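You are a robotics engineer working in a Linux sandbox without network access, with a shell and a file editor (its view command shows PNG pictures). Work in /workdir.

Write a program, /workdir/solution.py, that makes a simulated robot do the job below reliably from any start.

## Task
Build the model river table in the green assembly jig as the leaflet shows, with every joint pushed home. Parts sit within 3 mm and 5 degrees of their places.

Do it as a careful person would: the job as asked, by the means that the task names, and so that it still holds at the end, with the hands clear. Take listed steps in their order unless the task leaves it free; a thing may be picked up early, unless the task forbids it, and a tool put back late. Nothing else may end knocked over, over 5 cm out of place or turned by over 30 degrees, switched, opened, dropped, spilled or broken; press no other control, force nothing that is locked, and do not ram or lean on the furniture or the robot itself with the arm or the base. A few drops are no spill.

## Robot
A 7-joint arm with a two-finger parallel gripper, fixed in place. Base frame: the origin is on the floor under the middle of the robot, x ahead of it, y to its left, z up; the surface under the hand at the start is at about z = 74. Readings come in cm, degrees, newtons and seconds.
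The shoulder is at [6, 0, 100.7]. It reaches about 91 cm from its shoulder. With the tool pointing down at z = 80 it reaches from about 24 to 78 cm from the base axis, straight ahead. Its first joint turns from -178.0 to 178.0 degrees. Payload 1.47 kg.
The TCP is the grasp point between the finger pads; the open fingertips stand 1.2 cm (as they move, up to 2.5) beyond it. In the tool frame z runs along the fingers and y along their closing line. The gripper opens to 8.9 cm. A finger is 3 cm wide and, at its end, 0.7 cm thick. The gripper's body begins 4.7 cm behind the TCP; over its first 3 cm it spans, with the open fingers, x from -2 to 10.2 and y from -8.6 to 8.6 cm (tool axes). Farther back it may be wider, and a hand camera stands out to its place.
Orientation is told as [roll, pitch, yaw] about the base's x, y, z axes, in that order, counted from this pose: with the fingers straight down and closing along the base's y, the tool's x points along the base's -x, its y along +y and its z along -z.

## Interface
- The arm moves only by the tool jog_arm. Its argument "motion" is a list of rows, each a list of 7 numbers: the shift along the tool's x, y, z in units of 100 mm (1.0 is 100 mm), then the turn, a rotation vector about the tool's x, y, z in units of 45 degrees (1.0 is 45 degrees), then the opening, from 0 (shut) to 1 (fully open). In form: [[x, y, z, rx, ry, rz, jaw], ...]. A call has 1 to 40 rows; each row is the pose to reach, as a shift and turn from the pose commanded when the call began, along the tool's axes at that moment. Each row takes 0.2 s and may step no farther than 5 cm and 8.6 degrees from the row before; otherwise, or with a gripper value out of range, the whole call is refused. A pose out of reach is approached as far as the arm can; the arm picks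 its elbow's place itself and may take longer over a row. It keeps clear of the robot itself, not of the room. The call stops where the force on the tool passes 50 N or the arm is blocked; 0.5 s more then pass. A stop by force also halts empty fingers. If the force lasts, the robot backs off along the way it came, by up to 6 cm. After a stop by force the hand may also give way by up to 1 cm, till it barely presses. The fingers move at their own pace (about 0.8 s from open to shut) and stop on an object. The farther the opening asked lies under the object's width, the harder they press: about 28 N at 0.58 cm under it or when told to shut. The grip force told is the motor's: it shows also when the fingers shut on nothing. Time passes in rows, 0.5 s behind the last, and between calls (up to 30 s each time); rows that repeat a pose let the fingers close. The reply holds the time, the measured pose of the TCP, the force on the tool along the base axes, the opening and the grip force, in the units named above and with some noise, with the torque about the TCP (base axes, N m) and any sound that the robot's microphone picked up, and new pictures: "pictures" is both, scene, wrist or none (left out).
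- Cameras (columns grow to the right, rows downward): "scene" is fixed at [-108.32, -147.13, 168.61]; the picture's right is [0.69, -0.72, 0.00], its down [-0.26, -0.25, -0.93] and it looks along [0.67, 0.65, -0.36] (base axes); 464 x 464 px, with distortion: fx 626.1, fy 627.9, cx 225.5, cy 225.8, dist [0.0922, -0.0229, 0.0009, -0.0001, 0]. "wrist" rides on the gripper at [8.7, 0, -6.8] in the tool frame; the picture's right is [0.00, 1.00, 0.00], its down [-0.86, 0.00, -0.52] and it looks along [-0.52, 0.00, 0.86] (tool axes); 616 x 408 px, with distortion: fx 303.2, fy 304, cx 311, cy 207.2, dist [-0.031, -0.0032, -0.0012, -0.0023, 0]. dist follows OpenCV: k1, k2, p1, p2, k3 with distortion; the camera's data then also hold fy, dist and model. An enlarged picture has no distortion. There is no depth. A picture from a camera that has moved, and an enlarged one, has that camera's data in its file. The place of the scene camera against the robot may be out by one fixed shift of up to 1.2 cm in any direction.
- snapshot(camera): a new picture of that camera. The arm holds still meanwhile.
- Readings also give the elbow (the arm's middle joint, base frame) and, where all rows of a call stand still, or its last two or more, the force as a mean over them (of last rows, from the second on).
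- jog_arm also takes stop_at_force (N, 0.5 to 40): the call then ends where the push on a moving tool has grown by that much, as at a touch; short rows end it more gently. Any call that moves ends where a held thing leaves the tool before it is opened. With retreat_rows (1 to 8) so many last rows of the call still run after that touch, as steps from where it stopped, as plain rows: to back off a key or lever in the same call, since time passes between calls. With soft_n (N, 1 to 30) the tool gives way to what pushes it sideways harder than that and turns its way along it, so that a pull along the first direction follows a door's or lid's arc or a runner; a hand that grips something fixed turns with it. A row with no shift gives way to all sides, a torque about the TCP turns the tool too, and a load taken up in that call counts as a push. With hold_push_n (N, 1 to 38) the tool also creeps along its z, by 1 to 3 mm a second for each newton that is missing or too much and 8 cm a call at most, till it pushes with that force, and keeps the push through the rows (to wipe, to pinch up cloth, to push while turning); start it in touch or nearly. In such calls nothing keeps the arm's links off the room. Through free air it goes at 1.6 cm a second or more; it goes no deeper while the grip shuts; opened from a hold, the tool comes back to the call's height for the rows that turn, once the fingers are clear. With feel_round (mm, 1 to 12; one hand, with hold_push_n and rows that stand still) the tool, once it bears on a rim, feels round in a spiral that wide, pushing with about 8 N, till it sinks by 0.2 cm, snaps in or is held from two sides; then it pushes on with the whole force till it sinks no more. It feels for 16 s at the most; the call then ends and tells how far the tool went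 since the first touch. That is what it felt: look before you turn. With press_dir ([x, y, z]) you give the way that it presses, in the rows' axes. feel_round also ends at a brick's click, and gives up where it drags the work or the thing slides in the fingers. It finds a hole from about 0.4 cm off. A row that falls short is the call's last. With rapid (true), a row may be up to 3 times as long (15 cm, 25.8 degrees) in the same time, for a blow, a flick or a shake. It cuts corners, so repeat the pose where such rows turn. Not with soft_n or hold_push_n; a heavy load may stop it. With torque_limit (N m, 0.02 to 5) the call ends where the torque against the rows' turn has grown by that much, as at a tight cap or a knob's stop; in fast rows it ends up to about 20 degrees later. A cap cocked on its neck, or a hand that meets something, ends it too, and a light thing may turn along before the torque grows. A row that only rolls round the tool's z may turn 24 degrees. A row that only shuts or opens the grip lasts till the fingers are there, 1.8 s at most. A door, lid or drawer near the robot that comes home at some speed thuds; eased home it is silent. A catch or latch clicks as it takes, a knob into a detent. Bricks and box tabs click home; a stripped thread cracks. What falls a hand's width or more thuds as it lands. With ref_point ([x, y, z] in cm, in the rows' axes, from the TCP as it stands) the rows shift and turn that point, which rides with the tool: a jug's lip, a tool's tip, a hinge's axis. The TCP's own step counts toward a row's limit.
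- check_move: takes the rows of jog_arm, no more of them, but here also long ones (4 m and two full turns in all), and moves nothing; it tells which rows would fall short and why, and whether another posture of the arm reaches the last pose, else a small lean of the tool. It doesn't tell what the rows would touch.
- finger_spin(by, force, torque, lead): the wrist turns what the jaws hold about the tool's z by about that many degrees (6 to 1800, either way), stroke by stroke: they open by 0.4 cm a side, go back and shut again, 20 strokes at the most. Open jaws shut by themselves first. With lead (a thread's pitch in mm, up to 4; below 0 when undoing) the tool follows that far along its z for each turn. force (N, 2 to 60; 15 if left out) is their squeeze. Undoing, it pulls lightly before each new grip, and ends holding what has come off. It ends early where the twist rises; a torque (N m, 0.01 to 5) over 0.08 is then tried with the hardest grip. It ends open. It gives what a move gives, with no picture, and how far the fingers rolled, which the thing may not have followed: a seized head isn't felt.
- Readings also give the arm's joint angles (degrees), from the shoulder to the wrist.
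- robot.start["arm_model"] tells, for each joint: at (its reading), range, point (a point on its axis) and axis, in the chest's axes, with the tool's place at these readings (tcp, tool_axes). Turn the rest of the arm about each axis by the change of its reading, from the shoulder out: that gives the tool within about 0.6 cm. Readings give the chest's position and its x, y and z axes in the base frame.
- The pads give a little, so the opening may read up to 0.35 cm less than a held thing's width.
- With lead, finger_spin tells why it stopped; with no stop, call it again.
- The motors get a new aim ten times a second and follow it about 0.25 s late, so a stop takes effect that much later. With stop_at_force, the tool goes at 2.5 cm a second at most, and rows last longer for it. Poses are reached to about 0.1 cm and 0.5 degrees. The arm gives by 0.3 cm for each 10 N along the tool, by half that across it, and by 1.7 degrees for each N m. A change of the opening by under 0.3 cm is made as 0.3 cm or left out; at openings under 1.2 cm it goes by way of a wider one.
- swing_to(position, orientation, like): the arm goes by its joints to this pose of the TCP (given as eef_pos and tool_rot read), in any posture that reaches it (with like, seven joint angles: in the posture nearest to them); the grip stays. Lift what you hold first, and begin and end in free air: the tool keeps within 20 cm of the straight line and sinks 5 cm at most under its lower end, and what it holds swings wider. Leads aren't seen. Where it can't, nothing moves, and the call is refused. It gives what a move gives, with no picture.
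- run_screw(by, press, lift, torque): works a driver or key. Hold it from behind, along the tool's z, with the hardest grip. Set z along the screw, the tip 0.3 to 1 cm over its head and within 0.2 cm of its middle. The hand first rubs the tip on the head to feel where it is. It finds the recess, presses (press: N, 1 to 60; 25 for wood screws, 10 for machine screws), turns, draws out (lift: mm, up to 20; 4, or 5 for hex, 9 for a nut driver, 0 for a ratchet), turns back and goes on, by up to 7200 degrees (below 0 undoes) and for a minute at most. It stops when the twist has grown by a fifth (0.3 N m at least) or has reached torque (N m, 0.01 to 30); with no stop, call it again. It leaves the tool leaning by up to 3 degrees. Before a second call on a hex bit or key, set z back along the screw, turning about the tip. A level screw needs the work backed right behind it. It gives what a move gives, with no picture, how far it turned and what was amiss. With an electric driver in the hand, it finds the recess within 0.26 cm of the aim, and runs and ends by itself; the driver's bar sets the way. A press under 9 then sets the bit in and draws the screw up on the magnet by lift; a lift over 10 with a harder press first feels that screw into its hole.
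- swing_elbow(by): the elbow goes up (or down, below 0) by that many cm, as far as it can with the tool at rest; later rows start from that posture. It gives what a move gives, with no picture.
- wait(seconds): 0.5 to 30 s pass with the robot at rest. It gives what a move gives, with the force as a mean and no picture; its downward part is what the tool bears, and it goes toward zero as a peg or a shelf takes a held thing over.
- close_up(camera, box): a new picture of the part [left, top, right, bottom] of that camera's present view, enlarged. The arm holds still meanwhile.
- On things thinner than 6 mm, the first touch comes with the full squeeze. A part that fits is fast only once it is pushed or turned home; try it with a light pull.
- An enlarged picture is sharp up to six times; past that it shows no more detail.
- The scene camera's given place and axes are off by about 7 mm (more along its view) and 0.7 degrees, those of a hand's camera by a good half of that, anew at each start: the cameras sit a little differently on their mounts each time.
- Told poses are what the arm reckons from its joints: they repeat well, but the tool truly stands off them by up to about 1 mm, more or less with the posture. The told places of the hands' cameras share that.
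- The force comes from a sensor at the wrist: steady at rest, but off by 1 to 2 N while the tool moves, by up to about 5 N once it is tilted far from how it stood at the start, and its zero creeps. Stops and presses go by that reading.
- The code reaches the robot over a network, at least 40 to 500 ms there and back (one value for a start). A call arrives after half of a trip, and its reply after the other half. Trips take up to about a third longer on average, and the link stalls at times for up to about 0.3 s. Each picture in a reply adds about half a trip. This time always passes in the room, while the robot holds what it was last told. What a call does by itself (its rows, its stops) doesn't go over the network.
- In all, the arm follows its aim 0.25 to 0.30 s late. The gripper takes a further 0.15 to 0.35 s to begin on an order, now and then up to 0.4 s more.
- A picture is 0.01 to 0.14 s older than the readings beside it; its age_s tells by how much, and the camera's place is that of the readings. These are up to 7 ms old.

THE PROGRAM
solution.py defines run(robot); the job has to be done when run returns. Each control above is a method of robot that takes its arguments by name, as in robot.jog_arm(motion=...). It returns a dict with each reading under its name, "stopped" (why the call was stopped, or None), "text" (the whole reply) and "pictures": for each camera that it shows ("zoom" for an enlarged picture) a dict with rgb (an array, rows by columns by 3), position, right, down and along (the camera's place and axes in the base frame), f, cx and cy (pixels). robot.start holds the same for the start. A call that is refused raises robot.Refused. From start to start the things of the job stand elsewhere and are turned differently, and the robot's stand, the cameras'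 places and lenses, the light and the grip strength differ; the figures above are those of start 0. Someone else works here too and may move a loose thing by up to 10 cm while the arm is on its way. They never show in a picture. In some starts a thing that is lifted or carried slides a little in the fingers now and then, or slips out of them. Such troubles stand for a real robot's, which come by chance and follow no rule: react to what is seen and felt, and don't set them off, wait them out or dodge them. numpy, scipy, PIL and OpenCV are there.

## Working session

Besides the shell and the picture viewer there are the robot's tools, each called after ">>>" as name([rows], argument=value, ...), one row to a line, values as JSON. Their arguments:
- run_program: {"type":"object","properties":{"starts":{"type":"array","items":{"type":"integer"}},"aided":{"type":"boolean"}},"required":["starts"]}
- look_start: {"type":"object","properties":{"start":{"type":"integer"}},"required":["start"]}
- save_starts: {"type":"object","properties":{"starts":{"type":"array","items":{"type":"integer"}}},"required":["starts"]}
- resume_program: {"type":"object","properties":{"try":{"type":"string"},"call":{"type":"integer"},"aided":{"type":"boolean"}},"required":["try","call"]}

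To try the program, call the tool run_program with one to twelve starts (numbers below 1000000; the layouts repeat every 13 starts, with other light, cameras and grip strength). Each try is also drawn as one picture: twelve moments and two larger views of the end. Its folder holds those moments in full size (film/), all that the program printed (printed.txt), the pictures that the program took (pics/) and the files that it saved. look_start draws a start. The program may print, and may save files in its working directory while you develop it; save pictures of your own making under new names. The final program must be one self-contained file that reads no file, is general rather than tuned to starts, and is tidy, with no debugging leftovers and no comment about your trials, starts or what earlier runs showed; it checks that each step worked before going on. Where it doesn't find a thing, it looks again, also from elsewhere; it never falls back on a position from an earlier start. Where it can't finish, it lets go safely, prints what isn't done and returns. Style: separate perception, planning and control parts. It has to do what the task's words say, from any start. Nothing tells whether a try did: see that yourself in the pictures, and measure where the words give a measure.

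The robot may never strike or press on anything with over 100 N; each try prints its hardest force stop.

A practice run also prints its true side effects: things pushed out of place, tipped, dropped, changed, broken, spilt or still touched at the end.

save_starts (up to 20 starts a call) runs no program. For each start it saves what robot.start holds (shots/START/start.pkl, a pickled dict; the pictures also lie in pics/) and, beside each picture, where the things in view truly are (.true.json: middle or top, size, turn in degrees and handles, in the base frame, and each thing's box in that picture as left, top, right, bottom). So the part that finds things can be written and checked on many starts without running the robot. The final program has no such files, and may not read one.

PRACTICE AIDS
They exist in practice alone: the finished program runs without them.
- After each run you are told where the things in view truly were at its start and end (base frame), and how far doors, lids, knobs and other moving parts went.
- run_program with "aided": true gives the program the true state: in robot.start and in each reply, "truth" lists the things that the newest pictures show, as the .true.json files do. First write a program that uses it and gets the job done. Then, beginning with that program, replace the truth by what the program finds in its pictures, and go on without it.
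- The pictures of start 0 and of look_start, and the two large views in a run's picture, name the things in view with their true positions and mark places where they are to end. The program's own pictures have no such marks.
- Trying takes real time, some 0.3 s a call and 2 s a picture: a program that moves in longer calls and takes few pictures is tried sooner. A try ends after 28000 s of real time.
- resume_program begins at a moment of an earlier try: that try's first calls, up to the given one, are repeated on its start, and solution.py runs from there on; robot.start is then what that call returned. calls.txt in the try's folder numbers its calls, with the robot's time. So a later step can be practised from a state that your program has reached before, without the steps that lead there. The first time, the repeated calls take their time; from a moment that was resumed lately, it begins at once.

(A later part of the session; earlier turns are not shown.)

```bash
cd /workdir && cat src/20_vision.py src/25_detect.py
```

```text
# ======================================================================================
# Perception
# ======================================================================================

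def told_pose(picture):
    u, _, vt = np.linalg.svd(np.c_[picture["right"], picture["down"], picture["along"]])
    return make_pose(picture["position"], u @ vt)


class Shot:
    """One picture of the hand camera. `told` is its reported pose, `mount` that on the tool, `mount_error` the correction."""

    def __init__(self, picture, mount_error, gap, mount=CAMERA_MOUNT, enlarged=False):
        self.told = told_pose(picture)
        self.pose = self.told @ mount_error
        self.tool = self.told @ invert(mount)
        self.rgb = np.asarray(picture["rgb"])
        self.focal = np.array([picture["f"], picture.get("fy", picture["f"])], float)
        self.middle = np.array([picture["cx"], picture["cy"]], float)
        self.distortion = list(picture.get("dist", ()))
        self.enlarged = enlarged
        self.fingers = finger_boxes(gap).grown(0.08).at(self.tool)
        self._blurred = {}

    @property
    def eye(self):
        return self.pose[:3, 3]

    def project(self, points):
        """Pixel coordinates and depths of points."""
        local = (points - self.eye) @ self.pose[:3, :3]
        depth = np.maximum(local[..., 2], 1e-3)
        x, y = np.clip(local[..., 0] / depth, -1.6, 1.6), np.clip(local[..., 1] / depth, -1.6, 1.6)
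        if self.distortion:
            k1, k2, p1, p2, k3 = self.distortion
            r2 = x * x + y * y
            gain = 1 + r2 * (k1 + r2 * (k2 + r2 * k3))
            x, y = (x * gain + 2 * p1 * x * y + p2 * (r2 + 2 * x * x),
                    y * gain + p1 * (r2 + 2 * y * y) + 2 * p2 * x * y)
        return np.stack([x, y], axis=-1) * self.focal + self.middle, depth

    def covers(self, pixels, border=3):
        height, width = self.rgb.shape[:2]
        return ((pixels > border) & (pixels < [width - 1 - border, height - 1 - border])).all(-1)

    def sees(self, points):
        seen = self.covers(self.project(points)[0])
        seen[seen] = ~self.fingers.hide(self.eye, points[seen])
        return seen

    def depths(self, boxes):
        """For each pixel, the depth at which the boxes are met."""
        height, width = self.rgb.shape[:2]
        pixels = np.stack(np.meshgrid(np.arange(0.5, width, 2), np.arange(0.5, height, 2)), axis=-1)
        flat = cv2.undistortPoints(((pixels - self.middle) / self.focal).reshape(-1, 1, 2), np.eye(3), np.array(self.distortion or [0.0] * 5))
        hits = boxes.first_hit(self.eye, np.c_[flat[:, 0], np.ones(len(flat))] @ self.pose[:3, :3].T)
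        return cv2.resize(np.minimum(hits, 1e3).reshape(pixels.shape[:2]).astype(np.float32), (width, height), interpolation=cv2.INTER_NEAREST)

    def log_image(self, blur):
        blur = round(blur * 2) / 2
        if blur not in self._blurred:
            self._blurred[blur] = cv2.GaussianBlur(np.log(self.rgb.astype(np.float32) + 25), (0, 0), blur)
        return self._blurred[blur]

    def colours(self):
        """Log of red over green, of blue over green, and of green."""
        logs = np.log(cv2.GaussianBlur(self.rgb.astype(np.float32), (0, 0), 0.8) + 4)
        return np.dstack([logs[..., 0] - logs[..., 1], logs[..., 2] - logs[..., 1], logs[..., 1]])


def sample(image, pixels):
    """Bilinear values of an image at an array of pixel coordinates."""
    grid = pixels.reshape(len(pixels), -1, 2).astype(np.float32)
    values = cv2.remap(image, grid, None, cv2.INTER_LINEAR, borderMode=cv2.BORDER_REPLICATE)
    return values.reshape(pixels.shape[:-1] + image.shape[2:])


class EdgeMatches(NamedTuple):
    """For each model edge point, the nearest steps in the picture across that edge."""
    points: np.ndarray
    offsets: np.ndarray         # cm, at the point's distance
    strengths: np.ndarray       # 0 to 1
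    slopes: np.ndarray          # change of the offset with the six numbers of the pose
    pixel: np.ndarray           # cm per pixel


def match_edges(shape, pose, about, shot, visible, reach):
    points, tangents = shape.points[visible], shape.tangents[visible]
    pixels, depth = shot.project(carry(pose, points))
    ahead = shot.project(carry(pose, points + 0.01 * tangents))[0] - pixels
    pixel = depth / shot.focal[0]
    along = unit(ahead)
    across = along[:, ::-1] * [1, -1]
    step = np.maximum(0.7, reach / pixel / 16)
    image = shot.log_image(max(1.0, 0.8 * np.median(step)))
    grid = (pixels[:, None, None] + step[:, None, None, None]
            * (np.arange(-18, 19)[:, None, None] * across[:, None, None] + 1.5 * np.arange(-2, 3)[:, None] * along[:, None, None]))
    values = sample(image, grid)
    profile = values.mean(2)
    rise = np.linalg.norm(profile[:, 2:] - profile[:, :-2], axis=2)
    drift = np.linalg.norm(values[:, 1:-1, 4] - values[:, 1:-1, 0], axis=2) / 3
    before, here, after = rise[:, :-2], rise[:, 1:-1], rise[:, 2:]
    contrast = np.maximum(here - 1.5 * drift[:, 1:-1] - 0.012, 0)
    strength = contrast / (contrast + 0.05) * (here >= before) * (here > after) * shot.covers(grid[:, 2:-2, 2], 1)
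    place = np.arange(-16, 17) + np.clip(0.5 * (after - before) / (2 * here - before - after + 1e-9), -0.5, 0.5)
    best = np.argsort(-strength, axis=1)[:, :5]
    slopes = np.empty((len(points), 6))
    for k, nudge in enumerate(np.eye(6) * 0.01):
        moved = shot.project(carry(pose @ about @ pose_of(nudge) @ invert(about), points))[0]
        slopes[:, k] = ((moved - pixels) * across).sum(1) * pixel / 0.01
    usable = np.linalg.norm(ahead, axis=1) * pixel > 0.003
    offsets = np.take_along_axis(place, best, 1) * (step * pixel)[:, None]
    return EdgeMatches(points[usable], offsets[usable], np.take_along_axis(strength, best, 1)[usable],
                       slopes[usable], pixel[usable])


@dataclass
class Fit:
    pose: np.ndarray
    support: float = 0.0        # the share of the visible edges that the pictures show
    weakest: float = 0.0        # the same for the edges that fix the pose's worst backed direction
    seen: float = 0.0           # cm of visible edge
    spread: np.ndarray = None   # standard deviations of the six numbers of the pose

    @property
    def sound(self):
        return self.support > 0.45 and self.weakest > 0.16


def in_sight(eye, points, occluders):
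    """Which of the points none of the (shape, pose) pairs hides from the eye."""
    visible = np.ones(len(points), bool)
    for shape, pose in occluders:
        back = invert(pose)
        visible[visible] = ~shape.hide(carry(back, eye), carry(back, points[visible]))
    return visible


def visible_edges(shape, pose, shot, occluders):
    points = carry(pose, shape.points)
    visible = shot.sees(points)
    visible[visible] = in_sight(shot.eye, points[visible], [(shape, pose)] + list(occluders))
    return visible


def align(matches, trust, prior, strayed, starts, widths):
    """The change of pose that lays most edge points on a step in the picture, and its certainty."""
    changes = np.array(starts)
    for width in widths:
        errors = matches.offsets - (changes @ matches.slopes.T)[..., None]
        likely = matches.strengths * np.exp(-0.5 * errors ** 2 / (width ** 2 + (0.6 * matches.pixel[:, None]) ** 2))
        total = likely.sum(2) + 0.15
        normals = (matches.slopes.T * (trust * (1 - 0.15 / total))[:, None]) @ matches.slopes + prior
        pulls = (trust * (likely * errors).sum(2) / total) @ matches.slopes - (strayed + changes) @ prior
        changes = changes + np.linalg.solve(normals, pulls[..., None])[..., 0]
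    merits = (np.log(total) @ (trust * (width ** 2 + (0.6 * matches.pixel) ** 2))
              - 0.5 * np.einsum("ki,ij,kj->k", strayed + changes, prior, strayed + changes))
    return changes[merits.argmax()], normals[merits.argmax()]


def fit_pose(shape, guess, shots, leeway, reach, occluders=(), about=None, start=None):
    """Lays the shape's edges on those of the pictures.

    `leeway` gives how far each of the six numbers of the pose may be off, in the frame `about`
    (by default at the shape's centre); `reach` how far an edge may lie from where the search starts.
    """
    about = shift(*shape.centre) if about is None else about
    pose, prior = guess if start is None else start, np.diag(1 / np.square(leeway))
    reaches = [reach]
    while reaches[-1] > 0.2:
        reaches.append(max(0.2, reaches[-1] / 2.5))
    for level in reaches + [0.08]:
        found = []
        for shot in shots:
            visible = visible_edges(shape, pose, shot, occluders)
            if visible.sum() >= 8:
                found.append(match_edges(shape, pose, about, shot, visible, level))
        if not sum(len(matches.pixel) for matches in found):
            return Fit(guess, spread=np.array(leeway, float))
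        matches = EdgeMatches(*(np.concatenate(column) for column in zip(*found)))
        strayed = twist_of(invert(guess @ about) @ pose @ about)
        trust = shape.spacing / (0.035 ** 2 + (0.6 * matches.pixel) ** 2)
        change, normal = align(matches, trust, prior, strayed, [np.zeros(6)], np.geomspace(0.6 * level, 0.15 * level, 12))
        if level == reaches[-1]:
            variances, directions = np.linalg.eigh(np.linalg.inv(matches.slopes.T @ matches.slopes / len(trust) / 0.04 ** 2 + prior))
            starts = change + RESTARTS @ (directions * np.sqrt(variances)).T
            change, normal = align(matches, trust, prior, strayed, starts, np.geomspace(0.03, 0.012, 8))
        pose = pose @ about @ pose_of(change) @ invert(about)
    close = np.abs(matches.offsets - (matches.slopes @ change)[:, None]) < np.maximum(0.03, 0.9 * matches.pixel[:, None])
    shown = np.minimum((matches.strengths * close).max(1) / 0.4, 1)
    expected, confirmed = ((matches.slopes.T * (trust * weight)) @ matches.slopes + prior for weight in (1.0, shown))
    weakest = np.linalg.eigvals(np.linalg.solve(expected, confirmed)).real.min()
    return Fit(pose, shown.mean(), weakest, len(trust) * shape.spacing, np.sqrt(np.diag(np.linalg.inv(normal))))


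RESTARTS = np.r_[np.zeros((1, 6)), 1.3 * np.eye(6), -1.3 * np.eye(6), 0.7 * np.random.default_rng(0).normal(size=(12, 6))]


# Each material's tint against the grey bench (log red/green, log blue/green), and its scatter.
TINTS = {"bench": (0.0, 0.0, 0.05), "green": (-0.12, -0.115, 0.055), "cherry": (0.39, -0.28, 0.09),
         "maple": (0.09, -0.17, 0.075), "oak": (0.15, -0.23, 0.06), "padauk": (0.66, -0.24, 0.14),
         "walnut": (0.26, -0.16, 0.105), "resin": (-0.42, 0.42, 0.33), "paper": (0.0, 0.0, 0.12)}


def bench_tint(shot):
    """The commonest nearly grey colour of a picture taken over the bench."""
    colours = shot.colours().reshape(-1, 3)
    tints = colours[(np.abs(colours[:, :2]) < 0.2).all(1) & (np.abs(colours[:, 2] - np.log(135)) < 0.3), :2]
    tint = np.median(tints, axis=0)
    for radius in (0.1, 0.05, 0.03):
        tint = np.median(tints[np.linalg.norm(tints - tint, axis=1) < radius], axis=0)
    return tint


def likeness(shot, material, tint):
    """For each pixel, from 0 to 1, how much it looks like the material."""
    colours = shot.colours()
    *wanted, scatter = TINTS[material]
    score = np.exp(-(np.square(colours[..., :2] - tint - wanted).sum(2) / scatter ** 2) ** 2 / 8)
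    if material == "paper":
        score = cv2.morphologyEx(score * np.clip((colours[..., 2] - np.log(120)) / 0.6, 0, 1), cv2.MORPH_CLOSE, np.ones((5, 5)))
    return score.astype(np.float32)


def kinship(shot, material, tint):
    """For each pixel, from 0 to 1, whether it could be the material in any light: wood is warm, resin blue."""
    colours = shot.colours()
    warmth = (colours[..., 0] - colours[..., 1] - tint[0] + tint[1]) * np.sign(np.subtract(*TINTS[material][:2]))
    return np.clip((warmth - 0.08) / 0.1, 0, 1).astype(np.float32)


class PlanView:
    """Pictures laid onto level planes over a square of the bench."""
    CELL = 0.3

    def __init__(self, shots, tint, middle, half):
        self.shots, self.tint = shots, tint
        self.origin = np.asarray(middle[:2]) - half
        steps = np.arange(0, 2 * half, self.CELL)
        self.grid = np.stack(np.meshgrid(steps, steps), axis=-1) + self.origin

    def cells(self, points):
        return (points[..., :2] - self.origin) / self.CELL

    def layer(self, material, height):
        """The likeness to the material at this height, steep and near views counting most."""
        points = np.dstack([self.grid, np.full(self.grid.shape[:2], height)])
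        total, weights = np.zeros(points.shape[:2]), np.full(points.shape[:2], 1e-9)
        for shot in self.shots:
            coarse = points[::4, ::4]
            seen = shot.sees(coarse.reshape(-1, 3)).reshape(coarse.shape[:2])
            seen = np.kron(ndimage.binary_erosion(seen, border_value=1), np.ones((4, 4)))[:len(points), :len(points)]
            weight = seen * ((shot.eye[2] - height) / np.linalg.norm(points - shot.eye, axis=2)) ** 12
            total += weight * sample(likeness(shot, material, self.tint), shot.project(points)[0])
            weights += weight
        return (total / weights).astype(np.float32)

    @classmethod
    def outline(cls, pieces, half):
        """The pieces seen from above, in a square picture about their origin."""
        mask = np.zeros((2 * half + 1, 2 * half + 1), np.uint8)
        for piece in pieces:
            corners = np.round((piece[:, :2] / cls.CELL + half) * 16).astype(np.int32)
            cv2.fillConvexPoly(mask, cv2.convexHull(corners), 1, shift=4)
        return mask

    def matches(self, kind, known, count):
        """The best places for a thing that stands upright on the bench, apart from the known things."""
        shape = kind.shape
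        rest = shift(z=BENCH - shape.vertices[:, 2].min())
        layer = self.layer(kind.material, BENCH + min(shape.size[2], 1.6))
        for corners in Boxes.joined(thing.boxes for thing in known if thing.kind not in (LEAFLET, LEG, WEDGE)).corners().reshape(-1, 8, 3):
            cv2.fillConvexPoly(layer, cv2.convexHull(self.cells(corners).round().astype(np.int32)), 0)
        radius = np.linalg.norm(shape.vertices[:, :2], axis=1).max()
        half = int(radius / self.CELL) + 5
        best, best_angle = np.zeros_like(layer), np.zeros_like(layer)
        for angle in np.arange(0, 180 if kind.symmetric else 360, min(10, 50 / radius)):
            inside = self.outline([carry(turn(z=angle), piece) for piece in shape.pieces], half)
            ring = cv2.dilate(inside, np.ones((7, 7))) - cv2.dilate(inside, np.ones((3, 3)))
            score = cv2.filter2D(layer, -1, inside / inside.sum() - ring / ring.sum(), borderType=cv2.BORDER_CONSTANT)
            best_angle[score > best] = angle
            best = np.maximum(best, score)
        found = []
        while len(found) < count and best.max() > 0.18:
            row, column = np.unravel_index(best.argmax(), best.shape)
            found.append((best.max(), shift(*self.grid[row, column]) @ turn(z=best_angle[row, column]) @ rest))
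            cv2.circle(best, (int(column), int(row)), int(max(2.0, 0.25 * radius) / self.CELL), 0, -1)
        return found


class SpaceView:
    """Cells of the space over a square of the bench, each with how surely something unknown of one material fills it."""

    def __init__(self, shots, tint, material, known, possible, middle, half, cell):
        self.cell, self.origin = cell, np.r_[middle[:2] - half, BENCH - cell / 2]
        across, up = np.arange(0, 2 * half, cell), np.arange(0, 28, cell)
        self.grid = np.stack(np.meshgrid(across, across, up, indexing="ij"), axis=-1) + self.origin
        twins = [thing for thing in known if np.allclose(TINTS[thing.kind.material][:2], TINTS[material][:2], atol=min(0.3, 2.2 * TINTS[material][2]))]
        views, empty, strange = np.zeros((3,) + self.grid.shape[:3], np.float32)
        for shot in shots:
            pixels, depth = shot.project(self.grid)
            solid = Boxes.joined([shot.fingers] + [thing.boxes for thing in known if thing.kind is not LEAFLET])
            seen = shot.covers(pixels) & (depth < sample(shot.depths(solid), pixels) + 0.3)
            unexplained = shot.depths(Boxes.joined(thing.boxes for thing in twins).grown(0.25)) > 500
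            views += seen
            empty += seen * (1 - sample(cv2.dilate(kinship(shot, material, tint), np.ones((2, 2))), pixels))
            strange += seen * sample(cv2.dilate(likeness(shot, material, tint), np.ones((3, 3))) * unexplained, pixels)
        self.filled = np.exp(-1.2 * empty) * (0.3 + 0.7 * np.minimum(1, strange / np.maximum(2.5, 0.6 * views)))
        self.filled *= possible(self.grid) & (self.grid[..., 2] > BENCH)

    def clear(self, point, radius):
        self.filled *= np.linalg.norm(self.grid - point, axis=-1) > radius

    def places(self, shape, count=120):
        """Poses in which the shape covers the filled cells well, with their scores; the best first."""
        random = np.random.default_rng(0)
        filling = shape.filling(150, random) - shape.centre
        seeds, filled = self.grid[self.filled > 0.7], ndimage.gaussian_filter(self.filled, 0.6)

        def scores(centres, rotations):
            cells = (centres[:, None] + filling @ rotations.transpose(0, 2, 1) - self.origin) / self.cell
            return ndimage.map_coordinates(filled, cells.transpose(2, 0, 1), order=1).mean(1)
        if len(seeds) < 3:
            return []
        centres = random.choice(seeds, 80 * count)
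        rotations = Rotation.from_quat(random.normal(size=(len(centres), 4))).as_matrix()
        best = scores(centres, rotations)
        kept = np.argsort(-best)[:count]
        centres, rotations, best = centres[kept], rotations[kept], best[kept]
        for scale in np.geomspace(2.0, 0.15, 400):
            steps = scale * random.normal(size=(count, 6)) * (random.random((count, 6)) < 0.4)
            moved = centres + np.einsum("nij,nj->ni", rotations, steps[:, :3])
            turned = rotations @ Rotation.from_rotvec(steps[:, 3:] / shape.size.max() * 2).as_matrix()
            tried = scores(moved, turned)
            better = tried > best
            centres[better], rotations[better], best[better] = moved[better], turned[better], tried[better]
        return [(best[k], make_pose(centres[k], rotations[k]) @ shift(*-shape.centre)) for k in np.argsort(-best)]


def nearest_shots(shots, point, count):
    seeing = [shot for shot in shots if shot.sees(point[None])[0]]
    return sorted(seeing, key=lambda shot: np.linalg.norm(shot.eye - point))[:count]
```

```bash
cd /workdir && cat src/30_locate.py src/40_kinematics.py
```

```text
# Leeways: how far a pose may be off along and about x, y and z; for a held part in the tool's axes.
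ON_BENCH = (1.0, 1.0, 0.08, 0.1, 0.1, 6.0)
UNCALIBRATED = (1.0, 1.0, 0.3, 0.3, 0.3, 5.0)
IN_SLOT = (0.5, 0.5, 0.05, 2.0, 2.0, 3.0)
IN_PLACE = (0.15, 0.15, 0.15, 1.5, 1.5, 1.5)
ASKEW = (0.5, 0.5, 0.5, 5.0, 5.0, 4.0)
FIRM_IN_HAND = (0.06, 0.06, 0.04, 0.3, 0.2, 1.0)
SUNK_IN_HAND = (0.06, 0.06, 0.6, 0.3, 0.2, 1.0)
LOOSE_IN_HAND = (0.5, 0.1, 0.5, 0.5, 5.0, 1.5)
ANYHOW = (0.7, 0.7, 0.7, 12.0, 12.0, 12.0)


@dataclass(eq=False)
class Thing:
    kind: Kind
    pose: np.ndarray
    step: "Step" = None         # once it is fitted: its step of the leaflet,
    seat: np.ndarray = None     # and the pose that the leaflet gives it
    lost: bool = False          # it has left the pose and has to be looked for
    moves: int = 0              # how often it has been put somewhere else on the bench
    misses: tuple = ()          # the fingertips' poses at which the hand failed to take it

    @property
    def boxes(self):
        return self.kind.shape.boxes.at(self.pose)

    @property
    def middle(self):
        return carry(self.pose, self.kind.shape.centre)


def occluding(others, thing):
    """The shapes and poses of those near enough to hide some of the thing."""
    return [(other.kind.shape, other.pose) for other in others if other is not thing and other.boxes.gap_to(thing.boxes, 12) < 12]


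def refit(thing, shots, others, leeway, reach, about=None, guess=None):
    """Fits a thing first in the wide pictures, then in the enlarged ones."""
    shape, occluders, guess = thing.kind.shape, occluding(others, thing), thing.pose if guess is None else guess
    wide, enlarged = ([shot for shot in shots if shot.enlarged is which] for which in (False, True))
    rough = fit_pose(shape, guess, wide, leeway, reach, occluders, about)
    fine = fit_pose(shape, guess, enlarged, leeway, 0.2, occluders, about, rough.pose)
    return fine if fine.seen > 0.3 * rough.seen else rough


def clearly_better(fit, other):
    return other.support < 0.8 * fit.support or other.weakest < 0.65 * fit.weakest or (fit.sound and not other.sound)


def fit_held(thing, tool, shots, others):
    """A held part's pose: where it was in the fingers, unless the pictures show that it has sunk or swung."""
    about = invert(thing.pose) @ tool
    best = refit(thing, shots, others, FIRM_IN_HAND, 0.2, about)
    for leeway, reach in ((SUNK_IN_HAND, 0.8), (LOOSE_IN_HAND, 0.2), (LOOSE_IN_HAND, 0.6)):
        fit = refit(thing, shots, others, leeway, reach, about, best.pose)
        best = fit if clearly_better(fit, best) else best
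    if best.support < 0.55 or not best.sound:
        guesses = [tool @ shift(z=sunk) @ turn(y=swung) @ invert(about) for sunk in (0, 0.7, 1.4) for swung in (0, -5, 5, -11, 11, -20, 20)]
        fit = max((refit(thing, shots, others, LOOSE_IN_HAND, 0.6, about, guess) for guess in guesses), key=lambda fit: fit.support)
        best = fit if clearly_better(fit, best) else best
    return best


def fit_in_place(thing, shots, others):
    """A fitted part's pose: where it was left, unless the pictures show it higher up or askew."""
    best = refit(thing, shots, others, IN_PLACE, 0.5)
    guesses = [shift(z=height) @ thing.seat for height in np.arange(0, thing.step.entry + 0.5, 0.6)]
    if best.support > 0.75:
        return best
    fit = max((refit(thing, shots, others, ASKEW, 0.7, guess=guess) for guess in guesses), key=lambda fit: fit.support)
    return fit if clearly_better(fit, best) else best


def on_bench(kind, attitude, point):
    """The pose in which a thing has this attitude and rests on the bench with its middle over the point."""
    corners, middle = carry(attitude, kind.shape.vertices), carry(attitude, kind.shape.centre)
    return shift(*(point[:2] - middle[:2]), BENCH - corners[:, 2].min()) @ attitude


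def squared(kind, pose, distance, angle):
    """The pose flat on the bench that lies within this distance and angle of the given one, or None."""
    up = max(-kind.shape.bases @ pose[:3, :3].T, key=lambda normal: normal[2])
    tilt, middle = np.degrees(np.arccos(min(1.0, up[2]))), carry(pose, kind.shape.centre)
    flat = on_bench(kind, turn(*unit(np.cross(up, (0, 0, 1))) * tilt) @ pose, middle)
    return flat if tilt < angle and abs(carry(flat, kind.shape.centre)[2] - middle[2]) < distance else None


def fit_flat(thing, pose, shots, others, reach):
    """Fits a thing that rests on the bench, on the same face as in the pose."""
    return refit(thing, shots, others, ON_BENCH, reach, invert(pose) @ shift(*carry(pose, thing.kind.shape.centre)), pose)


def fit_loose(thing, shots, others):
    """A loose thing's pose, near the one it was last seen in."""
    flat = squared(thing.kind, thing.pose, 0.45, max(2.5, 40 / thing.kind.shape.size.max()))
    if flat is not None:
        best = fit_flat(thing, flat, shots, others, 0.9)
    else:
        best = refit(thing, shots, others, IN_SLOT if thing.kind in (LEG, WEDGE) and thing.pose[2, 2] > 0.99 else IN_PLACE, 0.9)
    if best.sound and best.support > 0.7:
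        return best
    fit = refit(thing, shots, others, ASKEW, 0.9)
    return fit if clearly_better(fit, best) else best


def alike(kind, first, second, distance, angle):
    middle = shift(*kind.shape.centre)
    return any(np.less(difference(first @ middle, second @ turn(z=half) @ middle), (distance, angle)).all() for half in (0, 180)[:1 + kind.symmetric])


def fit_anyhow(thing, places, shots, others):
    """Fits of a part from each of the different likely places, as they are and laid flat; the best first."""
    kind, flats, askew = thing.kind, [], []
    for score, pose in places:
        if score > 0.7 * places[0][0]:
            for guesses, guess in ((flats, squared(kind, pose, 1.0, 40)), (askew, pose)):
                if guess is not None and not any(alike(kind, guess, other, 1.0, 18) for other in guesses):
                    guesses.append(guess)
    fits = [fit_flat(Thing(kind, guess), guess, shots, others, 0.9) for guess in flats[:8]]
    fits += [refit(Thing(kind, guess), shots, others, ANYHOW, 0.9) for guess in askew[:20]]
    return best_first([fit for fit in fits if carry(fit.pose, kind.shape.vertices)[:, 2].min() > BENCH - 0.3])


def best_first(fits):
    """Fits by their support; one that hides most of the part behind other things proves little."""
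    most = max((fit.seen for fit in fits), default=0.0)
    return sorted(fits, key=lambda fit: -fit.support * min(fit.seen, 0.4 * most))


def identify(plan, wanted, known, calibrated):
    """Finds up to the wanted number of each kind on the bench, apart from the known things."""
    leeway, least, candidates = (ON_BENCH, 0.52, []) if calibrated else (UNCALIBRATED, 0.3, [])
    for kind, count in wanted.items():
        for score, pose in plan.matches(kind, known, 3 * count + 6 * (kind.material == "cherry")):
            shots = nearest_shots(plan.shots, pose[:3, 3], 3)
            fit = max((fit_pose(kind.shape, guess, shots, leeway, 0.9) for guess in turned_about(kind, pose)), key=lambda fit: fit.support)
            level = shift(*fit.pose[:2, 3], pose[2, 3]) @ turn(z=heading(fit.pose[:3, 0]))
            candidates.append((score * fit.support, fit, Thing(kind, level)))
    found = []
    for merit, fit, thing in sorted(candidates, key=lambda candidate: -candidate[0]):
        missing = wanted[thing.kind] - sum(other.kind is thing.kind for other in found)
        free = all(thing.boxes.gap_to(other.boxes) > -0.7 for other in known + found)
        if merit > 0.15 and fit.support > least and missing and free:
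            log("identified", thing.kind.name, thing.middle, merit, fit.support, fit.weakest)
            found.append(thing)
    return found


def turned_about(kind, pose):
    """The pose and, for a thing whose ends differ, the one with the ends swapped."""
    middle = shift(*kind.shape.centre)
    return [pose] if kind.symmetric else [pose, pose @ middle @ turn(z=180) @ invert(middle)]


def find_leaflet(plan, jig):
    """The leaflet stands behind the jig; its lower edge is where white paper meets the bench."""
    layer = plan.layer("paper", BENCH)
    half, best = int(26 / plan.CELL), (0.0, None)
    behind = carry(invert(jig), np.dstack([plan.grid, np.zeros(layer.shape)]))
    allowed = (behind[..., 1] > 6) & (behind[..., 1] < 35) & (np.abs(behind[..., 0]) < 30)
    for angle in heading(jig[:3, 0]) + np.arange(-30, 31, 2):
        def patch(*corners):
            mask = plan.outline([carry(turn(z=angle), box_corners(*corners))], half)
            return mask / mask.sum()
        kernel = (patch((-21, 0, 0), (21, 1.5, 0)) - 0.8 * patch((-21, -2, 0), (21, -0.3, 0))
                  - 0.1 * (patch((-24, 0, 0), (-21.5, 1.5, 0)) + patch((21.5, 0, 0), (24, 1.5, 0))))
        score = cv2.filter2D(layer, -1, kernel) * allowed
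        cell = np.unravel_index(score.argmax(), score.shape)
        if score[cell] > best[0]:
            best = (score[cell], shift(*plan.grid[cell], BENCH) @ turn(z=angle))
    return [Thing(LEAFLET, best[1])] if best[0] > 0.2 else []


def find_clutter(plan, things):
    """Small boxes over whatever is neither bare bench nor one of the things."""
    grid = plan.grid[::4, ::4]
    points = np.c_[grid.reshape(-1, 2), np.full(grid[..., 0].size, BENCH)]
    known = Boxes.joined(thing.boxes for thing in things).grown(1.0)
    bare, looks = np.zeros(len(points)), np.zeros(len(points))
    for shot in plan.shots:
        seen = shot.sees(points)
        seen[seen] = ~known.hide(shot.eye, points[seen])
        bare[seen] += sample(likeness(shot, "bench", plan.tint), shot.project(points[seen])[0])
        looks[seen] += 1
    odd = ndimage.binary_opening((bare < 0.3 * looks).reshape(grid.shape[:2]), np.ones((2, 2)))
    return Boxes.spanning([[point - (0.6, 0.6, 0), point + (0.6, 0.6, 2)] for point in points[odd.ravel()]])


HOLDER_SLOTS = [(LEG, -7.5, 90), (LEG, -2.5, 90), (WEDGE, 2.8, 0), (WEDGE, 7.2, 0)]


def holder_contents(shots, holder, tint):
    """The legs and wedges that stand in the slotted block; the red wedges tell its two ends apart."""
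    def redness(pose):
        tops = carry(pose, [(x, 0, z) for kind, x, _ in HOLDER_SLOTS if kind is WEDGE for z in (3.0, 4.0, 5.0)])
        return sum(sample(likeness(shot, "padauk", tint), shot.project(tops)[0][None]).sum()
                   for shot in nearest_shots(shots, holder.middle, 3))
    holder.pose = max(holder.pose, holder.pose @ turn(z=180), key=redness)
    return [Thing(kind, holder.pose @ shift(x, 0, 0.8) @ turn(z=angle)) for kind, x, angle in HOLDER_SLOTS]


def screw_cross(shot, expected, tint):
    """The pixel at the middle of the cross in the screw head near the expected point, or None."""
    pixel, depth = shot.project(expected)
    radius = 0.35 * shot.focal[0] / depth
    colours = shot.colours()
    metal = ndimage.binary_fill_holes(colours[..., 0] - tint[0] > -0.05)
    labels, _ = ndimage.label(ndimage.binary_opening(metal, iterations=max(1, int(0.15 * radius))))
    areas = np.bincount(labels.ravel()) / (np.pi * radius ** 2)
    heads = [labels == label for label in np.nonzero((areas > 0.4) & (areas < 1.8))[0] if label]
    heads = [head for head in heads if np.linalg.norm(ndimage.center_of_mass(head)[::-1] - pixel) < 4 * radius]
    if len(heads) != 1:
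        return None
    brush = cv2.getStructuringElement(cv2.MORPH_ELLIPSE, (int(0.6 * radius) | 1,) * 2)
    grooves = cv2.morphologyEx(colours[..., 2], cv2.MORPH_BLACKHAT, brush)
    grooves *= ndimage.binary_erosion(heads[0], iterations=max(1, int(0.15 * radius)))
    if grooves.max() < 0.3:
        return None
    return np.array(ndimage.center_of_mass(np.clip((grooves / grooves.max() - 0.3) / 0.3, 0, 1))[::-1])


def calibrate(views, jig):
    """The error of the camera's mount and the jig's pose; each view is a list of (shot, screw, pixel) sightings.

    The told pose of each view is allowed a small error of its own.
    """
    def misses(unknowns):
        mount_error, screws = pose_of(unknowns[0]), carry(jig @ pose_of(unknowns[1]), JIG_SCREWS)
        errors = []
        for view, slip in zip(views, unknowns[2:]):
            for shot, screw, pixel in view:
                local = carry(invert(shot.tool @ pose_of(slip) @ invert(shot.tool) @ shot.told @ mount_error), screws[screw])
                errors.append(local[:2] - local[2] * (pixel - shot.middle) / shot.focal)
        return np.array(errors)
    leeway = np.array([(0.4,) * 6, (2, 2, 0.15, 0.1, 0.1, 5)] + [(0.025, 0.025, 0.025, 0.03, 0.03, 0.03)] * len(views))
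    scaled = np.zeros(leeway.size)
    for scale in (20, 3):
        scaled = least_squares(lambda x: np.r_[misses(x.reshape(-1, 6) * leeway).ravel() / 0.007, x], scaled, loss="cauchy", f_scale=scale).x
    unknowns = scaled.reshape(-1, 6) * leeway
    log("slips", unknowns[2:].std(0) * 10)
    return pose_of(unknowns[0]), jig @ pose_of(unknowns[1]), np.linalg.norm(misses(unknowns), axis=1)


# ======================================================================================
# Planning
# ======================================================================================

class Kinematics:
    """The arm's joints, with the elbow kept straight above the line to the hand."""
    STRAIGHTEST_ELBOW = 36

    def __init__(self, start):
        model = start["arm_model"]
        chest = make_pose(start["chest position"], np.transpose(start["chest axes"]))
        self.reference, self.limits = np.array(model["at"]), np.array(model["range"])
        self.points, self.axes = carry(chest, model["point"]), unit(np.array(model["axis"]) @ chest[:3, :3].T)
        self.tool = chest @ make_pose(model["tcp"], np.transpose(model["tool_axes"]))
        self.shoulder = self.points[1]
        self.wrist = carry(invert(self.tool), self.points[5])
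        self.stretch = np.linalg.norm(np.diff(self.points[[1, 3, 5]], axis=0), axis=1).sum()

    def forward(self, joints):
        """The tool's pose, and a point on and the direction of each joint's axis."""
        rotation, offset, points, axes = np.eye(3), np.zeros(3), [], []
        for point, axis, angle in zip(self.points, self.axes, np.radians(joints - self.reference)):
            points.append(rotation @ point + offset)
            axes.append(rotation @ axis)
            rotation = rotation @ cv2.Rodrigues(axis * angle)[0]
            offset = points[-1] - rotation @ point
        return make_pose(offset, rotation) @ self.tool, np.array(points), np.array(axes)

    def polar(self, pose):
        """Distance from and direction about the shoulder's upright axis."""
        out = pose[:2, 3] - self.shoulder[:2]
        return np.linalg.norm(out), heading(out)

    def posture(self, pose):
        """Joint angles that reach the pose with room to spare at each joint, or None."""
        if np.linalg.norm(carry(pose, (0, 0, self.wrist[2])) - self.shoulder) > self.stretch + np.linalg.norm(self.wrist[:2]):
            return None
        azimuth = self.polar(pose)[1]
        joints = np.array([azimuth, 10, 0, 100, 0, 70, wrap(azimuth + 90 - heading(-pose[:3, 1]))])
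        for _ in range(40):
            reached, points, axes = self.forward(joints)
            error = np.r_[(pose[:3, 3] - reached[:3, 3]) / 30, cv2.Rodrigues(pose[:3, :3] @ reached[:3, :3].T)[0].ravel()]
            if np.linalg.norm(error) < 5e-4:
                joints[6] = wrap(joints[6])
                spare = np.array([5, 5, 5, 5, 5, 5, 15])
                inside = (joints > self.limits[:, 0] + spare) & (joints < self.limits[:, 1] - spare)
                return joints if inside.all() and joints[3] > self.STRAIGHTEST_ELBOW else None
            jacobian = np.r_[np.cross(axes, reached[:3, 3] - points).T / 30, axes.T]
            jacobian[:, 2] = 0
            step = jacobian.T @ np.linalg.solve(jacobian @ jacobian.T + 1e-4 * np.eye(6), error)
            joints = joints + np.degrees(step) * min(1, 0.4 / np.abs(step).max())
        return None

    def forearm(self, joints):
        _, points, axes = self.forward(joints)
        elbow, wrist = points[3], points[5]
        along = unit(wrist - elbow)
        side = unit(np.cross(along, np.cross(axes[3], along)))
        return Boxes((elbow + wrist) / 2, np.c_[along, side, np.cross(along, side)],
                     (np.linalg.norm(wrist - elbow) / 2 + 5, 6.5, 6))
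```

```bash
cd /workdir && sed -n 1,330p src/45_plan.py
```

```text
@dataclass(frozen=True, eq=False)
class Step:
    """One part's place in the jig's frame: x to the right, y away from the robot."""
    kind: Kind
    seat: np.ndarray
    support: Kind               # what it is joined to
    joints: list                # where, in its own frame
    pads: list                  # points of its top on which it can be pressed home
    entry: float                # the height over its seat at which it meets its support
    overtravel: float = 0.2     # how far it is sent past its seat, to push it home
    push: float = 8.0           # with this force at the most
    spread: float = 0.0         # how far outward it is drawn once it is down, to leave the wedges something to pull in


def leaflet_steps():
    def pair(kind, seat, *rest, **more):
        return [Step(kind, turn(z=half) @ seat, *rest, **more) for half in (0, 180)]

    def across(height):
        return shift(TRESTLE, 0, height) @ turn(z=90)

    def ends(x, z=0.0, y=0.0):
        return [(-x, y, z), (x, y, z)]
    return (pair(FOOT, across(0.0), JIG, ends(6), ends(3.2, 2.6), 0.6)
            + [Step(RAIL, shift(z=0.5), FOOT, ends(TRESTLE, 0.7), ends(TRESTLE, 2.05), 2.1)]
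            + pair(LEG, across(1.25), FOOT, ends(2.1, 1.35), ends(2.1, 11.38), 1.35, spread=0.22)
            + [Step(STRETCHER, shift(-0.01, 0, 5.55), LEG, ends(TRESTLE), ends(5.5, 2.2), 7.05, spread=0.07)]
            + pair(WEDGE, shift(10.6, 0, 4.65) @ turn(y=3.4), STRETCHER, ends(0.5), [(0, 0, 5.2)], 3.1, overtravel=-0.15, push=4.0)
            + pair(BEARER, across(11.1), LEG, ends(2.1), ends(2.1, 1.6), 1.5, spread=0.06)
            + pair(WALNUT, shift(0, DOWEL, 12.7), BEARER, ends(TRESTLE), ends(TRESTLE, 1.6, -2.4), 1.6, overtravel=0.05, push=4.0)
            + [Step(RIVER, shift(z=12.7), WALNUT, ends(10, y=2.5) + ends(10, y=-2.5), ends(TRESTLE, 1.6), 1.6, overtravel=0.0)])


class World:
    """What is known of the things on the bench."""
    lean = 0.0                  # of the trestle about the jig's x; one walnut half alone tips it in its feet

    def __init__(self):
        self.steps = leaflet_steps()
        self.things = []
        self.jig = None
        self.room = Boxes.spanning([[(-200, -200, 0), (200, 200, BENCH)]])
        self.clutter = Boxes.spanning([])
        self.area = None        # the outline within which the bench is known to be

    def parts(self):
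        return [thing for thing in self.things if any(step.kind is thing.kind for step in self.steps)]

    def loose(self, kind):
        return [thing for thing in self.things if thing.kind is kind and thing.seat is None]

    def fitted(self, *kinds):
        """The fitted parts, or those of these kinds, in the leaflet's order."""
        return [thing for step in self.steps for thing in self.things if thing.step is step and thing.kind in (kinds or [thing.kind])]

    def open_steps(self):
        return [step for step in self.steps if all(thing.step is not step for thing in self.things)]

    def others(self, *left_out):
        return [thing for thing in self.things if thing not in left_out and not thing.lost]

    def obstacles(self, *left_out):
        return Boxes.joined([self.room] + [thing.boxes.grown(0.5 * (thing.kind is LEAFLET)) for thing in self.others(*left_out)])

    def without(self, things):
        world = copy.copy(self)
        world.things = [thing for thing in self.things if thing not in things]
        return world

    def next_step(self):
        """The leaflet's next step; of the legs, the farther goes in first, so that none is carried over the other."""
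        steps = self.open_steps()
        legs = [step for step in steps if step.kind is LEG and steps[0].kind is LEG]
        return max(legs, key=lambda step: np.linalg.norm(self.seats(step)[0][:3, 3] - self.loose(LEG)[0].middle), default=steps[0])

    def last_step(self, kind):
        return [step for step in self.open_steps() if step.kind is kind][-1]

    def before_fitting(self, thing):
        """The world as it will be if this part is the last of its kind to be fitted."""
        world, steps = self.without([]), self.open_steps()
        for step in steps[:steps.index(self.last_step(thing.kind))]:
            part, seat = next(other for other in world.loose(step.kind) if other is not thing), self.seats(step)[0]
            world.things[world.things.index(part)] = Thing(step.kind, seat, step, seat)
        return world

    def put(self, thing, pose):
        """A lost thing has been found; what stood in the slotted block has gone along with it."""
        if thing.kind is HOLDER:
            pose = min(pose, pose @ turn(z=180), key=lambda end: difference(thing.pose, end)[1])
            for part in self.loose(LEG) + self.loose(WEDGE):
                if part.boxes.gap_to(thing.boxes) < -0.5:
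                    part.pose, part.lost = pose @ invert(thing.pose) @ part.pose, False
        thing.pose, thing.lost = pose, False

    def loosen(self, thing):
        """A fitted part has left its seat: it is loose again, and so are the parts that went on after it."""
        fitted = self.fitted()
        for other in fitted[fitted.index(thing):]:
            if other is thing or other.kind is not thing.kind:
                other.step = other.seat = None

    def find_seated(self):
        """A loose part that already sits in the seat of a step that is due, with that step and seat."""
        steps = self.open_steps()
        for step in (step for step in steps if step.kind is steps[0].kind):
            for thing, seat in itertools.product(self.loose(step.kind), self.seats(step)):
                if is_home(Thing(thing.kind, thing.pose, step, seat)):
                    return thing, step, seat
        return None

    def set_bounds(self):
        """The bench is there between the things; behind the last of them may be a wall."""
        corners = np.concatenate([thing.boxes.corners() for thing in self.others()])
        self.area = ConvexHull(corners[:, :2]).equations
        back = carry(invert(self.jig.pose), corners)[:, 1].max() + 2
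        self.room = Boxes.joined([self.room, Boxes.spanning([[(-200, back, -1), (200, back + 50, 150)]]).at(self.jig.pose)])

    def on_bench(self, points, margin=0.0):
        return (points[..., :2] @ self.area[:, :2].T + self.area[:, 2] < margin).all(-1)

    def frame(self, step):
        """The jig's frame, tipped with the trestle if the step's part goes along with that."""
        pivot = shift(0, -np.sign(self.lean), 1)
        return self.jig.pose @ pivot @ turn(x=0 if step.kind in (FOOT, RAIL) else self.lean) @ invert(pivot)

    def set_lean(self, lean):
        frames = [(thing, self.frame(thing.step)) for thing in self.fitted()]
        self.lean = lean
        for thing, before in frames:
            change = self.frame(thing.step) @ invert(before)
            thing.pose, thing.seat = change @ thing.pose, change @ thing.seat

    def seats(self, step):
        """The poses in which the step's part sits right."""
        return [self.frame(step) @ step.seat @ turn(z=half) for half in (0, 180)[:1 + step.kind.symmetric]]

    def displaced(self, kind, points):
        """Where these points of the drawing are, on the nearest fitted things of that kind."""
        fitted = [thing for thing in self.things if thing.kind is kind and thing.seat is not None]
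        nearest = [min(fitted, key=lambda thing: np.linalg.norm(thing.middle - point)) for point in points]
        return np.array([carry(thing.pose @ invert(thing.seat), point) for thing, point in zip(nearest, points)])

    def outward(self, step):
        """The direction from the jig's middle to the end at which the step's part goes."""
        return self.jig.pose[:3, 0] * np.sign(step.seat[0, 3])

    def target(self, step, seat, height=0.0):
        """The pose this high over the seat, shifted and turned on the level to suit where the supports are."""
        lift = shift(*self.frame(step)[:3, 2] * height)
        drawn = carry(lift @ self.frame(step) @ step.seat, step.joints)
        actual = self.displaced(step.support, drawn)
        if step.kind is WEDGE:
            actual += np.outer((self.displaced(LEG, drawn) - actual) @ self.outward(step), self.outward(step))
        a, b = (points[:, :2] - points[:, :2].mean(0) for points in (drawn, actual))
        angle = heading([(a * b).sum(), (a[:, 0] * b[:, 1] - a[:, 1] * b[:, 0]).sum()])
        return shift(*actual.mean(0)[:2]) @ turn(z=angle) @ shift(*-drawn.mean(0)[:2]) @ lift @ seat

    def way_in(self, step, seat, lowest):
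        """The part's poses from over its joint down to the height `lowest`."""
        return [self.target(step, seat, height) for height in (step.entry + 1.0, step.entry + 0.35, lowest)]


def misfit(thing):
    """How far a fitted part is from its seat: at its middle, in height at its worst joint, and in angle."""
    joints = carry(thing.pose, thing.step.joints) - carry(thing.seat, thing.step.joints)
    return (np.linalg.norm(thing.middle - carry(thing.seat, thing.kind.shape.centre)), joints[:, 2].max(),
            difference(thing.seat, thing.pose)[1])


def is_home(thing):
    distance, height, angle = misfit(thing)
    return distance < 0.35 + 0.15 * (thing.kind is WEDGE) and height < 0.25 and angle < 5


def shows_home(fit, thing):
    return fit.sound and is_home(Thing(thing.kind, fit.pose, thing.step, thing.seat))


def stands_proud(thing):
    """Whether a fitted part is in its joint, but not all the way down."""
    _, height, angle = misfit(thing)
    return 0.15 < height < thing.step.entry - 0.2 and angle < 12


def is_missing(fit):
    """Whether the pictures had a good view of a part's place and did not show it there."""
    return fit.seen > 8 and fit.support < 0.35


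class Grip(NamedTuple):
    cost: float
    tool: np.ndarray                    # the tool's pose in the part's frame
    width: float
    settling: np.ndarray = np.eye(4)    # how the part moves, in its own frame, as the fingers shut

    @property
    def shut(self):
        """The tool's pose in the part's frame once the part has settled."""
        return invert(self.settling) @ self.tool


def pinch(x, y, tip, width, yaw, lean=0.0):
    """The tool's pose with the fingers about (x, y), their lowest corner at the height `tip`."""
    raised = tip + 1.55 * abs(np.sin(np.radians(lean)))
    return shift(x, y, raised) @ turn(z=yaw) @ turn(y=lean) @ FINGERS_DOWN @ shift(z=-fingertip(width))


def bite(kind, tool, width):
    """How far a part reaches in between the pads, on the side where that is less; the tool's pose is in its frame."""
    points = carry(invert(tool), kind.shape.points)
    points = points[np.abs(points[:, 0]) < 1.5]
    return fingertip(width) - max(points[side * points[:, 1] > width / 2 - 0.5, 2].min(initial=9) for side in (-1, 1))


def walnut_span(x):
    """The middle and the width of a walnut half between the fingers at x."""
    width = 2.2 + DOWEL - 0.05 - RIVER_BANK(x + np.linspace(-1.5, 1.5, 7)).min()
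    return 2.2 - width / 2, width


LEANS = (0, -8, 8, -15, 15, -22, 22)


def grips(kind):
    """The ways to hold a part for fitting it, the best first. At yaw 0 the camera is towards -x."""
    found = []

    def add(places, tips, width, yaws, leans=(0,), y=0.0, cost=0):
        for (i, x), (j, tip), yaw, lean in itertools.product(enumerate(places), enumerate(tips), yaws, leans):
            along = x * np.sign(np.cos(np.radians(yaw))) if kind.symmetric else x
            found.append(Grip(cost + i + j + abs(lean) / 5, pinch(along, y, tip, width, yaw, lean), width))
    if kind is FOOT:
        add((0, -2, 2), (0.4, 1.1), 2.6, (0, 180), LEANS)
    elif kind is RAIL:
        add((-3.5, -2, 0, 2, 3.5), (0.5, 1.05), 1.6, (0, 180))
    elif kind is LEG:
        add((0,), (7.1, 8.0), 1.2, (0, 180), LEANS)
        add((0,), (9.98,), 5.6, (90, 270), (0, -8, 8, -14, 14), cost=8)
    elif kind is STRETCHER:
        add((-2.5, 0, 2.5), (0.6, 1.05), 2.4, (0, 180))
    elif kind is WEDGE:
        add((-1.05, 1.05), (3.6,), 0.7, (0, 180), (0, -8, 8, -15, 15))
    elif kind is BEARER:
        add((0, -2, 2), (0.25, 0.6), 2.6, (0, 180), LEANS)
    elif kind is WALNUT:
        for x, cost in ((2.8, 0), (-6.0, 2)):
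            middle, width = walnut_span(x)
            add((x,), (0.25, 0.6), width, (180, 0), LEANS, y=middle, cost=cost)
    elif kind is RIVER:
        add((0,), (0.7, 1.03), 4.26, (11, 191))
    return sorted(found, key=lambda grip: grip.cost)


def release_height(step, tool, width):
    """How far over its seat a part has to be let go, because the fingers can't follow it."""
    return 1.75 - (tool[2, 3] - fingertip(width)) if step.kind is RIVER else 0.0


class Handle(NamedTuple):
    """A box between two opposite faces of a part; the frame's y runs across them."""
    frame: np.ndarray
    size: tuple


def handles(kind):
    def bar(places, width, height, y=0.0):
        frames = [shift(x, y, height / 2) for x in places]
        return [handle for frame in frames for handle in (Handle(frame, (1.6, width, height)), Handle(frame @ turn(x=90), (1.6, height, width)))]
    if kind is FOOT:
        return bar((-2.2, 2.2), 2.6, 2.6) + [Handle(shift(x, 0, height / 2), (1.6, 2.6, height)) for x, height in ((0, 2.6), (-4.4, 2.2), (4.4, 2.2))]
    if kind is RAIL:
        return bar((0, -3.5, 3.5, -6.5, 6.5), 1.6, 2.05)
    if kind is STRETCHER:
        return bar((0, -3.5, 3.5, -7, 7), 2.4, 2.2)
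    if kind is BEARER:
        return bar((0, -2.5, 2.5), 2.6, 1.6) + [Handle(shift(x, 0, 0.8), (1.6, 2.6, 1.6)) for x in (-5, 5)]
    if kind is WALNUT:
        return [handle for x in (2.8, -6, 6) for handle in bar((x,), walnut_span(x)[1], 1.6, walnut_span(x)[0])]
    if kind is RIVER:
        return [Handle(turn(z=11) @ frame, size) for frame, size in bar((0,), 4.26, 1.6)]
    if kind is LEG:
        return ([Handle(shift(z=z) @ turn(z=90), (1.2, 5.6, 1.55)) for z in (10.6, 3.6, 2.0)]
                + [Handle(shift(x, 0, z) @ turn(z=90), (1.2, 1.4, 1.55)) for x in (-2.1, 2.1) for z in (10.6, 11.5, -0.3)]
                + [Handle(shift(x, 0, 8.8), (2.4, 1.2, 2.0)) for x in (-3.1, 3.1)] + [Handle(shift(z=2.8), (5.6, 1.2, 3.0))])
    return ([Handle(shift(z=z) @ turn(z=90), (0.7, 1 + 0.135 * z, 1.6)) for z in (3.9, 2.6, 0.9)]
            + [Handle(shift(z=3.9), (1.52, 0.7, 2.6)), Handle(shift(z=2.6) @ turn(x=90), (1.0, 5.2, 0.7))])


# The attitudes in which a part stands on the bench, each with the number of times that it has to be
# taken and tipped over by a quarter turn to get it upright. A long part goes by way of standing on end.
LONG_RESTS = [(0, turn()), (1, turn(y=90)), (1, turn(y=-90)), (2, turn(x=90)), (2, turn(x=-90)), (2, turn(x=180))]
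TALL_RESTS = {kind: [(0, turn()), (1, turn(x=90)), (1, turn(x=-90)), (1, turn(y=90 - taper)), (1, turn(y=taper - 90))]
              for kind, taper in ((LEG, 11.8), (WEDGE, 3.85))}


def rests(kind, tool):
    """The rests in which a part can be set down, with the tool at this pose in its frame; the best first."""
    return [(tips, attitude) for tips, attitude in TALL_RESTS.get(kind, LONG_RESTS) if attitude[2] @ tool[:, 2] < -0.6]


def clasps_from_above(kind, pose, askew):
    """Grips on the handles of a part in this pose, with the hand leaning and, if allowed, turned and rolled askew."""
    back, centre = invert(pose), carry(pose, kind.shape.centre)
    skews, rolls = ((0, -12, 12, -24, 24, -36, 36), (0, -8, 8, -16, 16)) if askew else ((0,), (0,))
    for handle in handles(kind):
        frame, width = pose @ handle.frame, handle.size[1]
        middle, across = frame[:3, 3], frame[:3, 1]
        if abs(across[2]) > 0.6:
            continue
        top = middle[2] + np.abs(frame[2, :3]) @ (handle.size[0], 0, handle.size[2]) / 2
        lever = np.linalg.norm(np.cross(middle - centre, across))
        for half, skew, roll in itertools.product((0, 180), skews, rolls):
            square = turn(z=heading(across) - 90) @ turn(x=np.degrees(np.arcsin(across[2]))) @ turn(z=half)
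            closing = turn(z=skew) @ square @ turn(x=roll)
            settling = back @ shift(*middle) @ closing @ invert(square) @ shift(*-middle) @ pose
            tops = top + square[2, 1] * np.array([-width, width]) / 2
            for lean in (0, -12, 12, -22, 22, -32, 32, -42, 42, -48, 48, -52, 52):
                attitude = closing @ turn(y=lean)
                reached = rests(kind, back @ square @ turn(y=lean) @ FINGERS_DOWN)
                corners = carry(attitude, [[(x, y * width / 2, 0) for x in (-1.55, 1.55)] for y in (-1, 1)])
                contact = carry(attitude, (np.clip(lean / 20, -1, 1), 0, 0))
                tool = shift(*(middle - contact)[:2], (tops - corners[..., 2].min(1)).min()) @ attitude @ FINGERS_DOWN @ shift(z=-fingertip(width))
                for rank, depth in enumerate((1.9, 1.3, 0.98, 0.75, 0.48) if reached else ()):
                    cost = 30 * reached[0][0] + abs(lean) / 15 + abs(skew) / 10 + abs(roll) / 5 + lever / 3 + rank
                    yield Grip(cost, back @ shift(z=-depth) @ tool, width, settling)


def clasps(thing, askew=True):
    """Ways to take a part only to move it: first those that get it nearest to upright, and of them the least askew."""
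```

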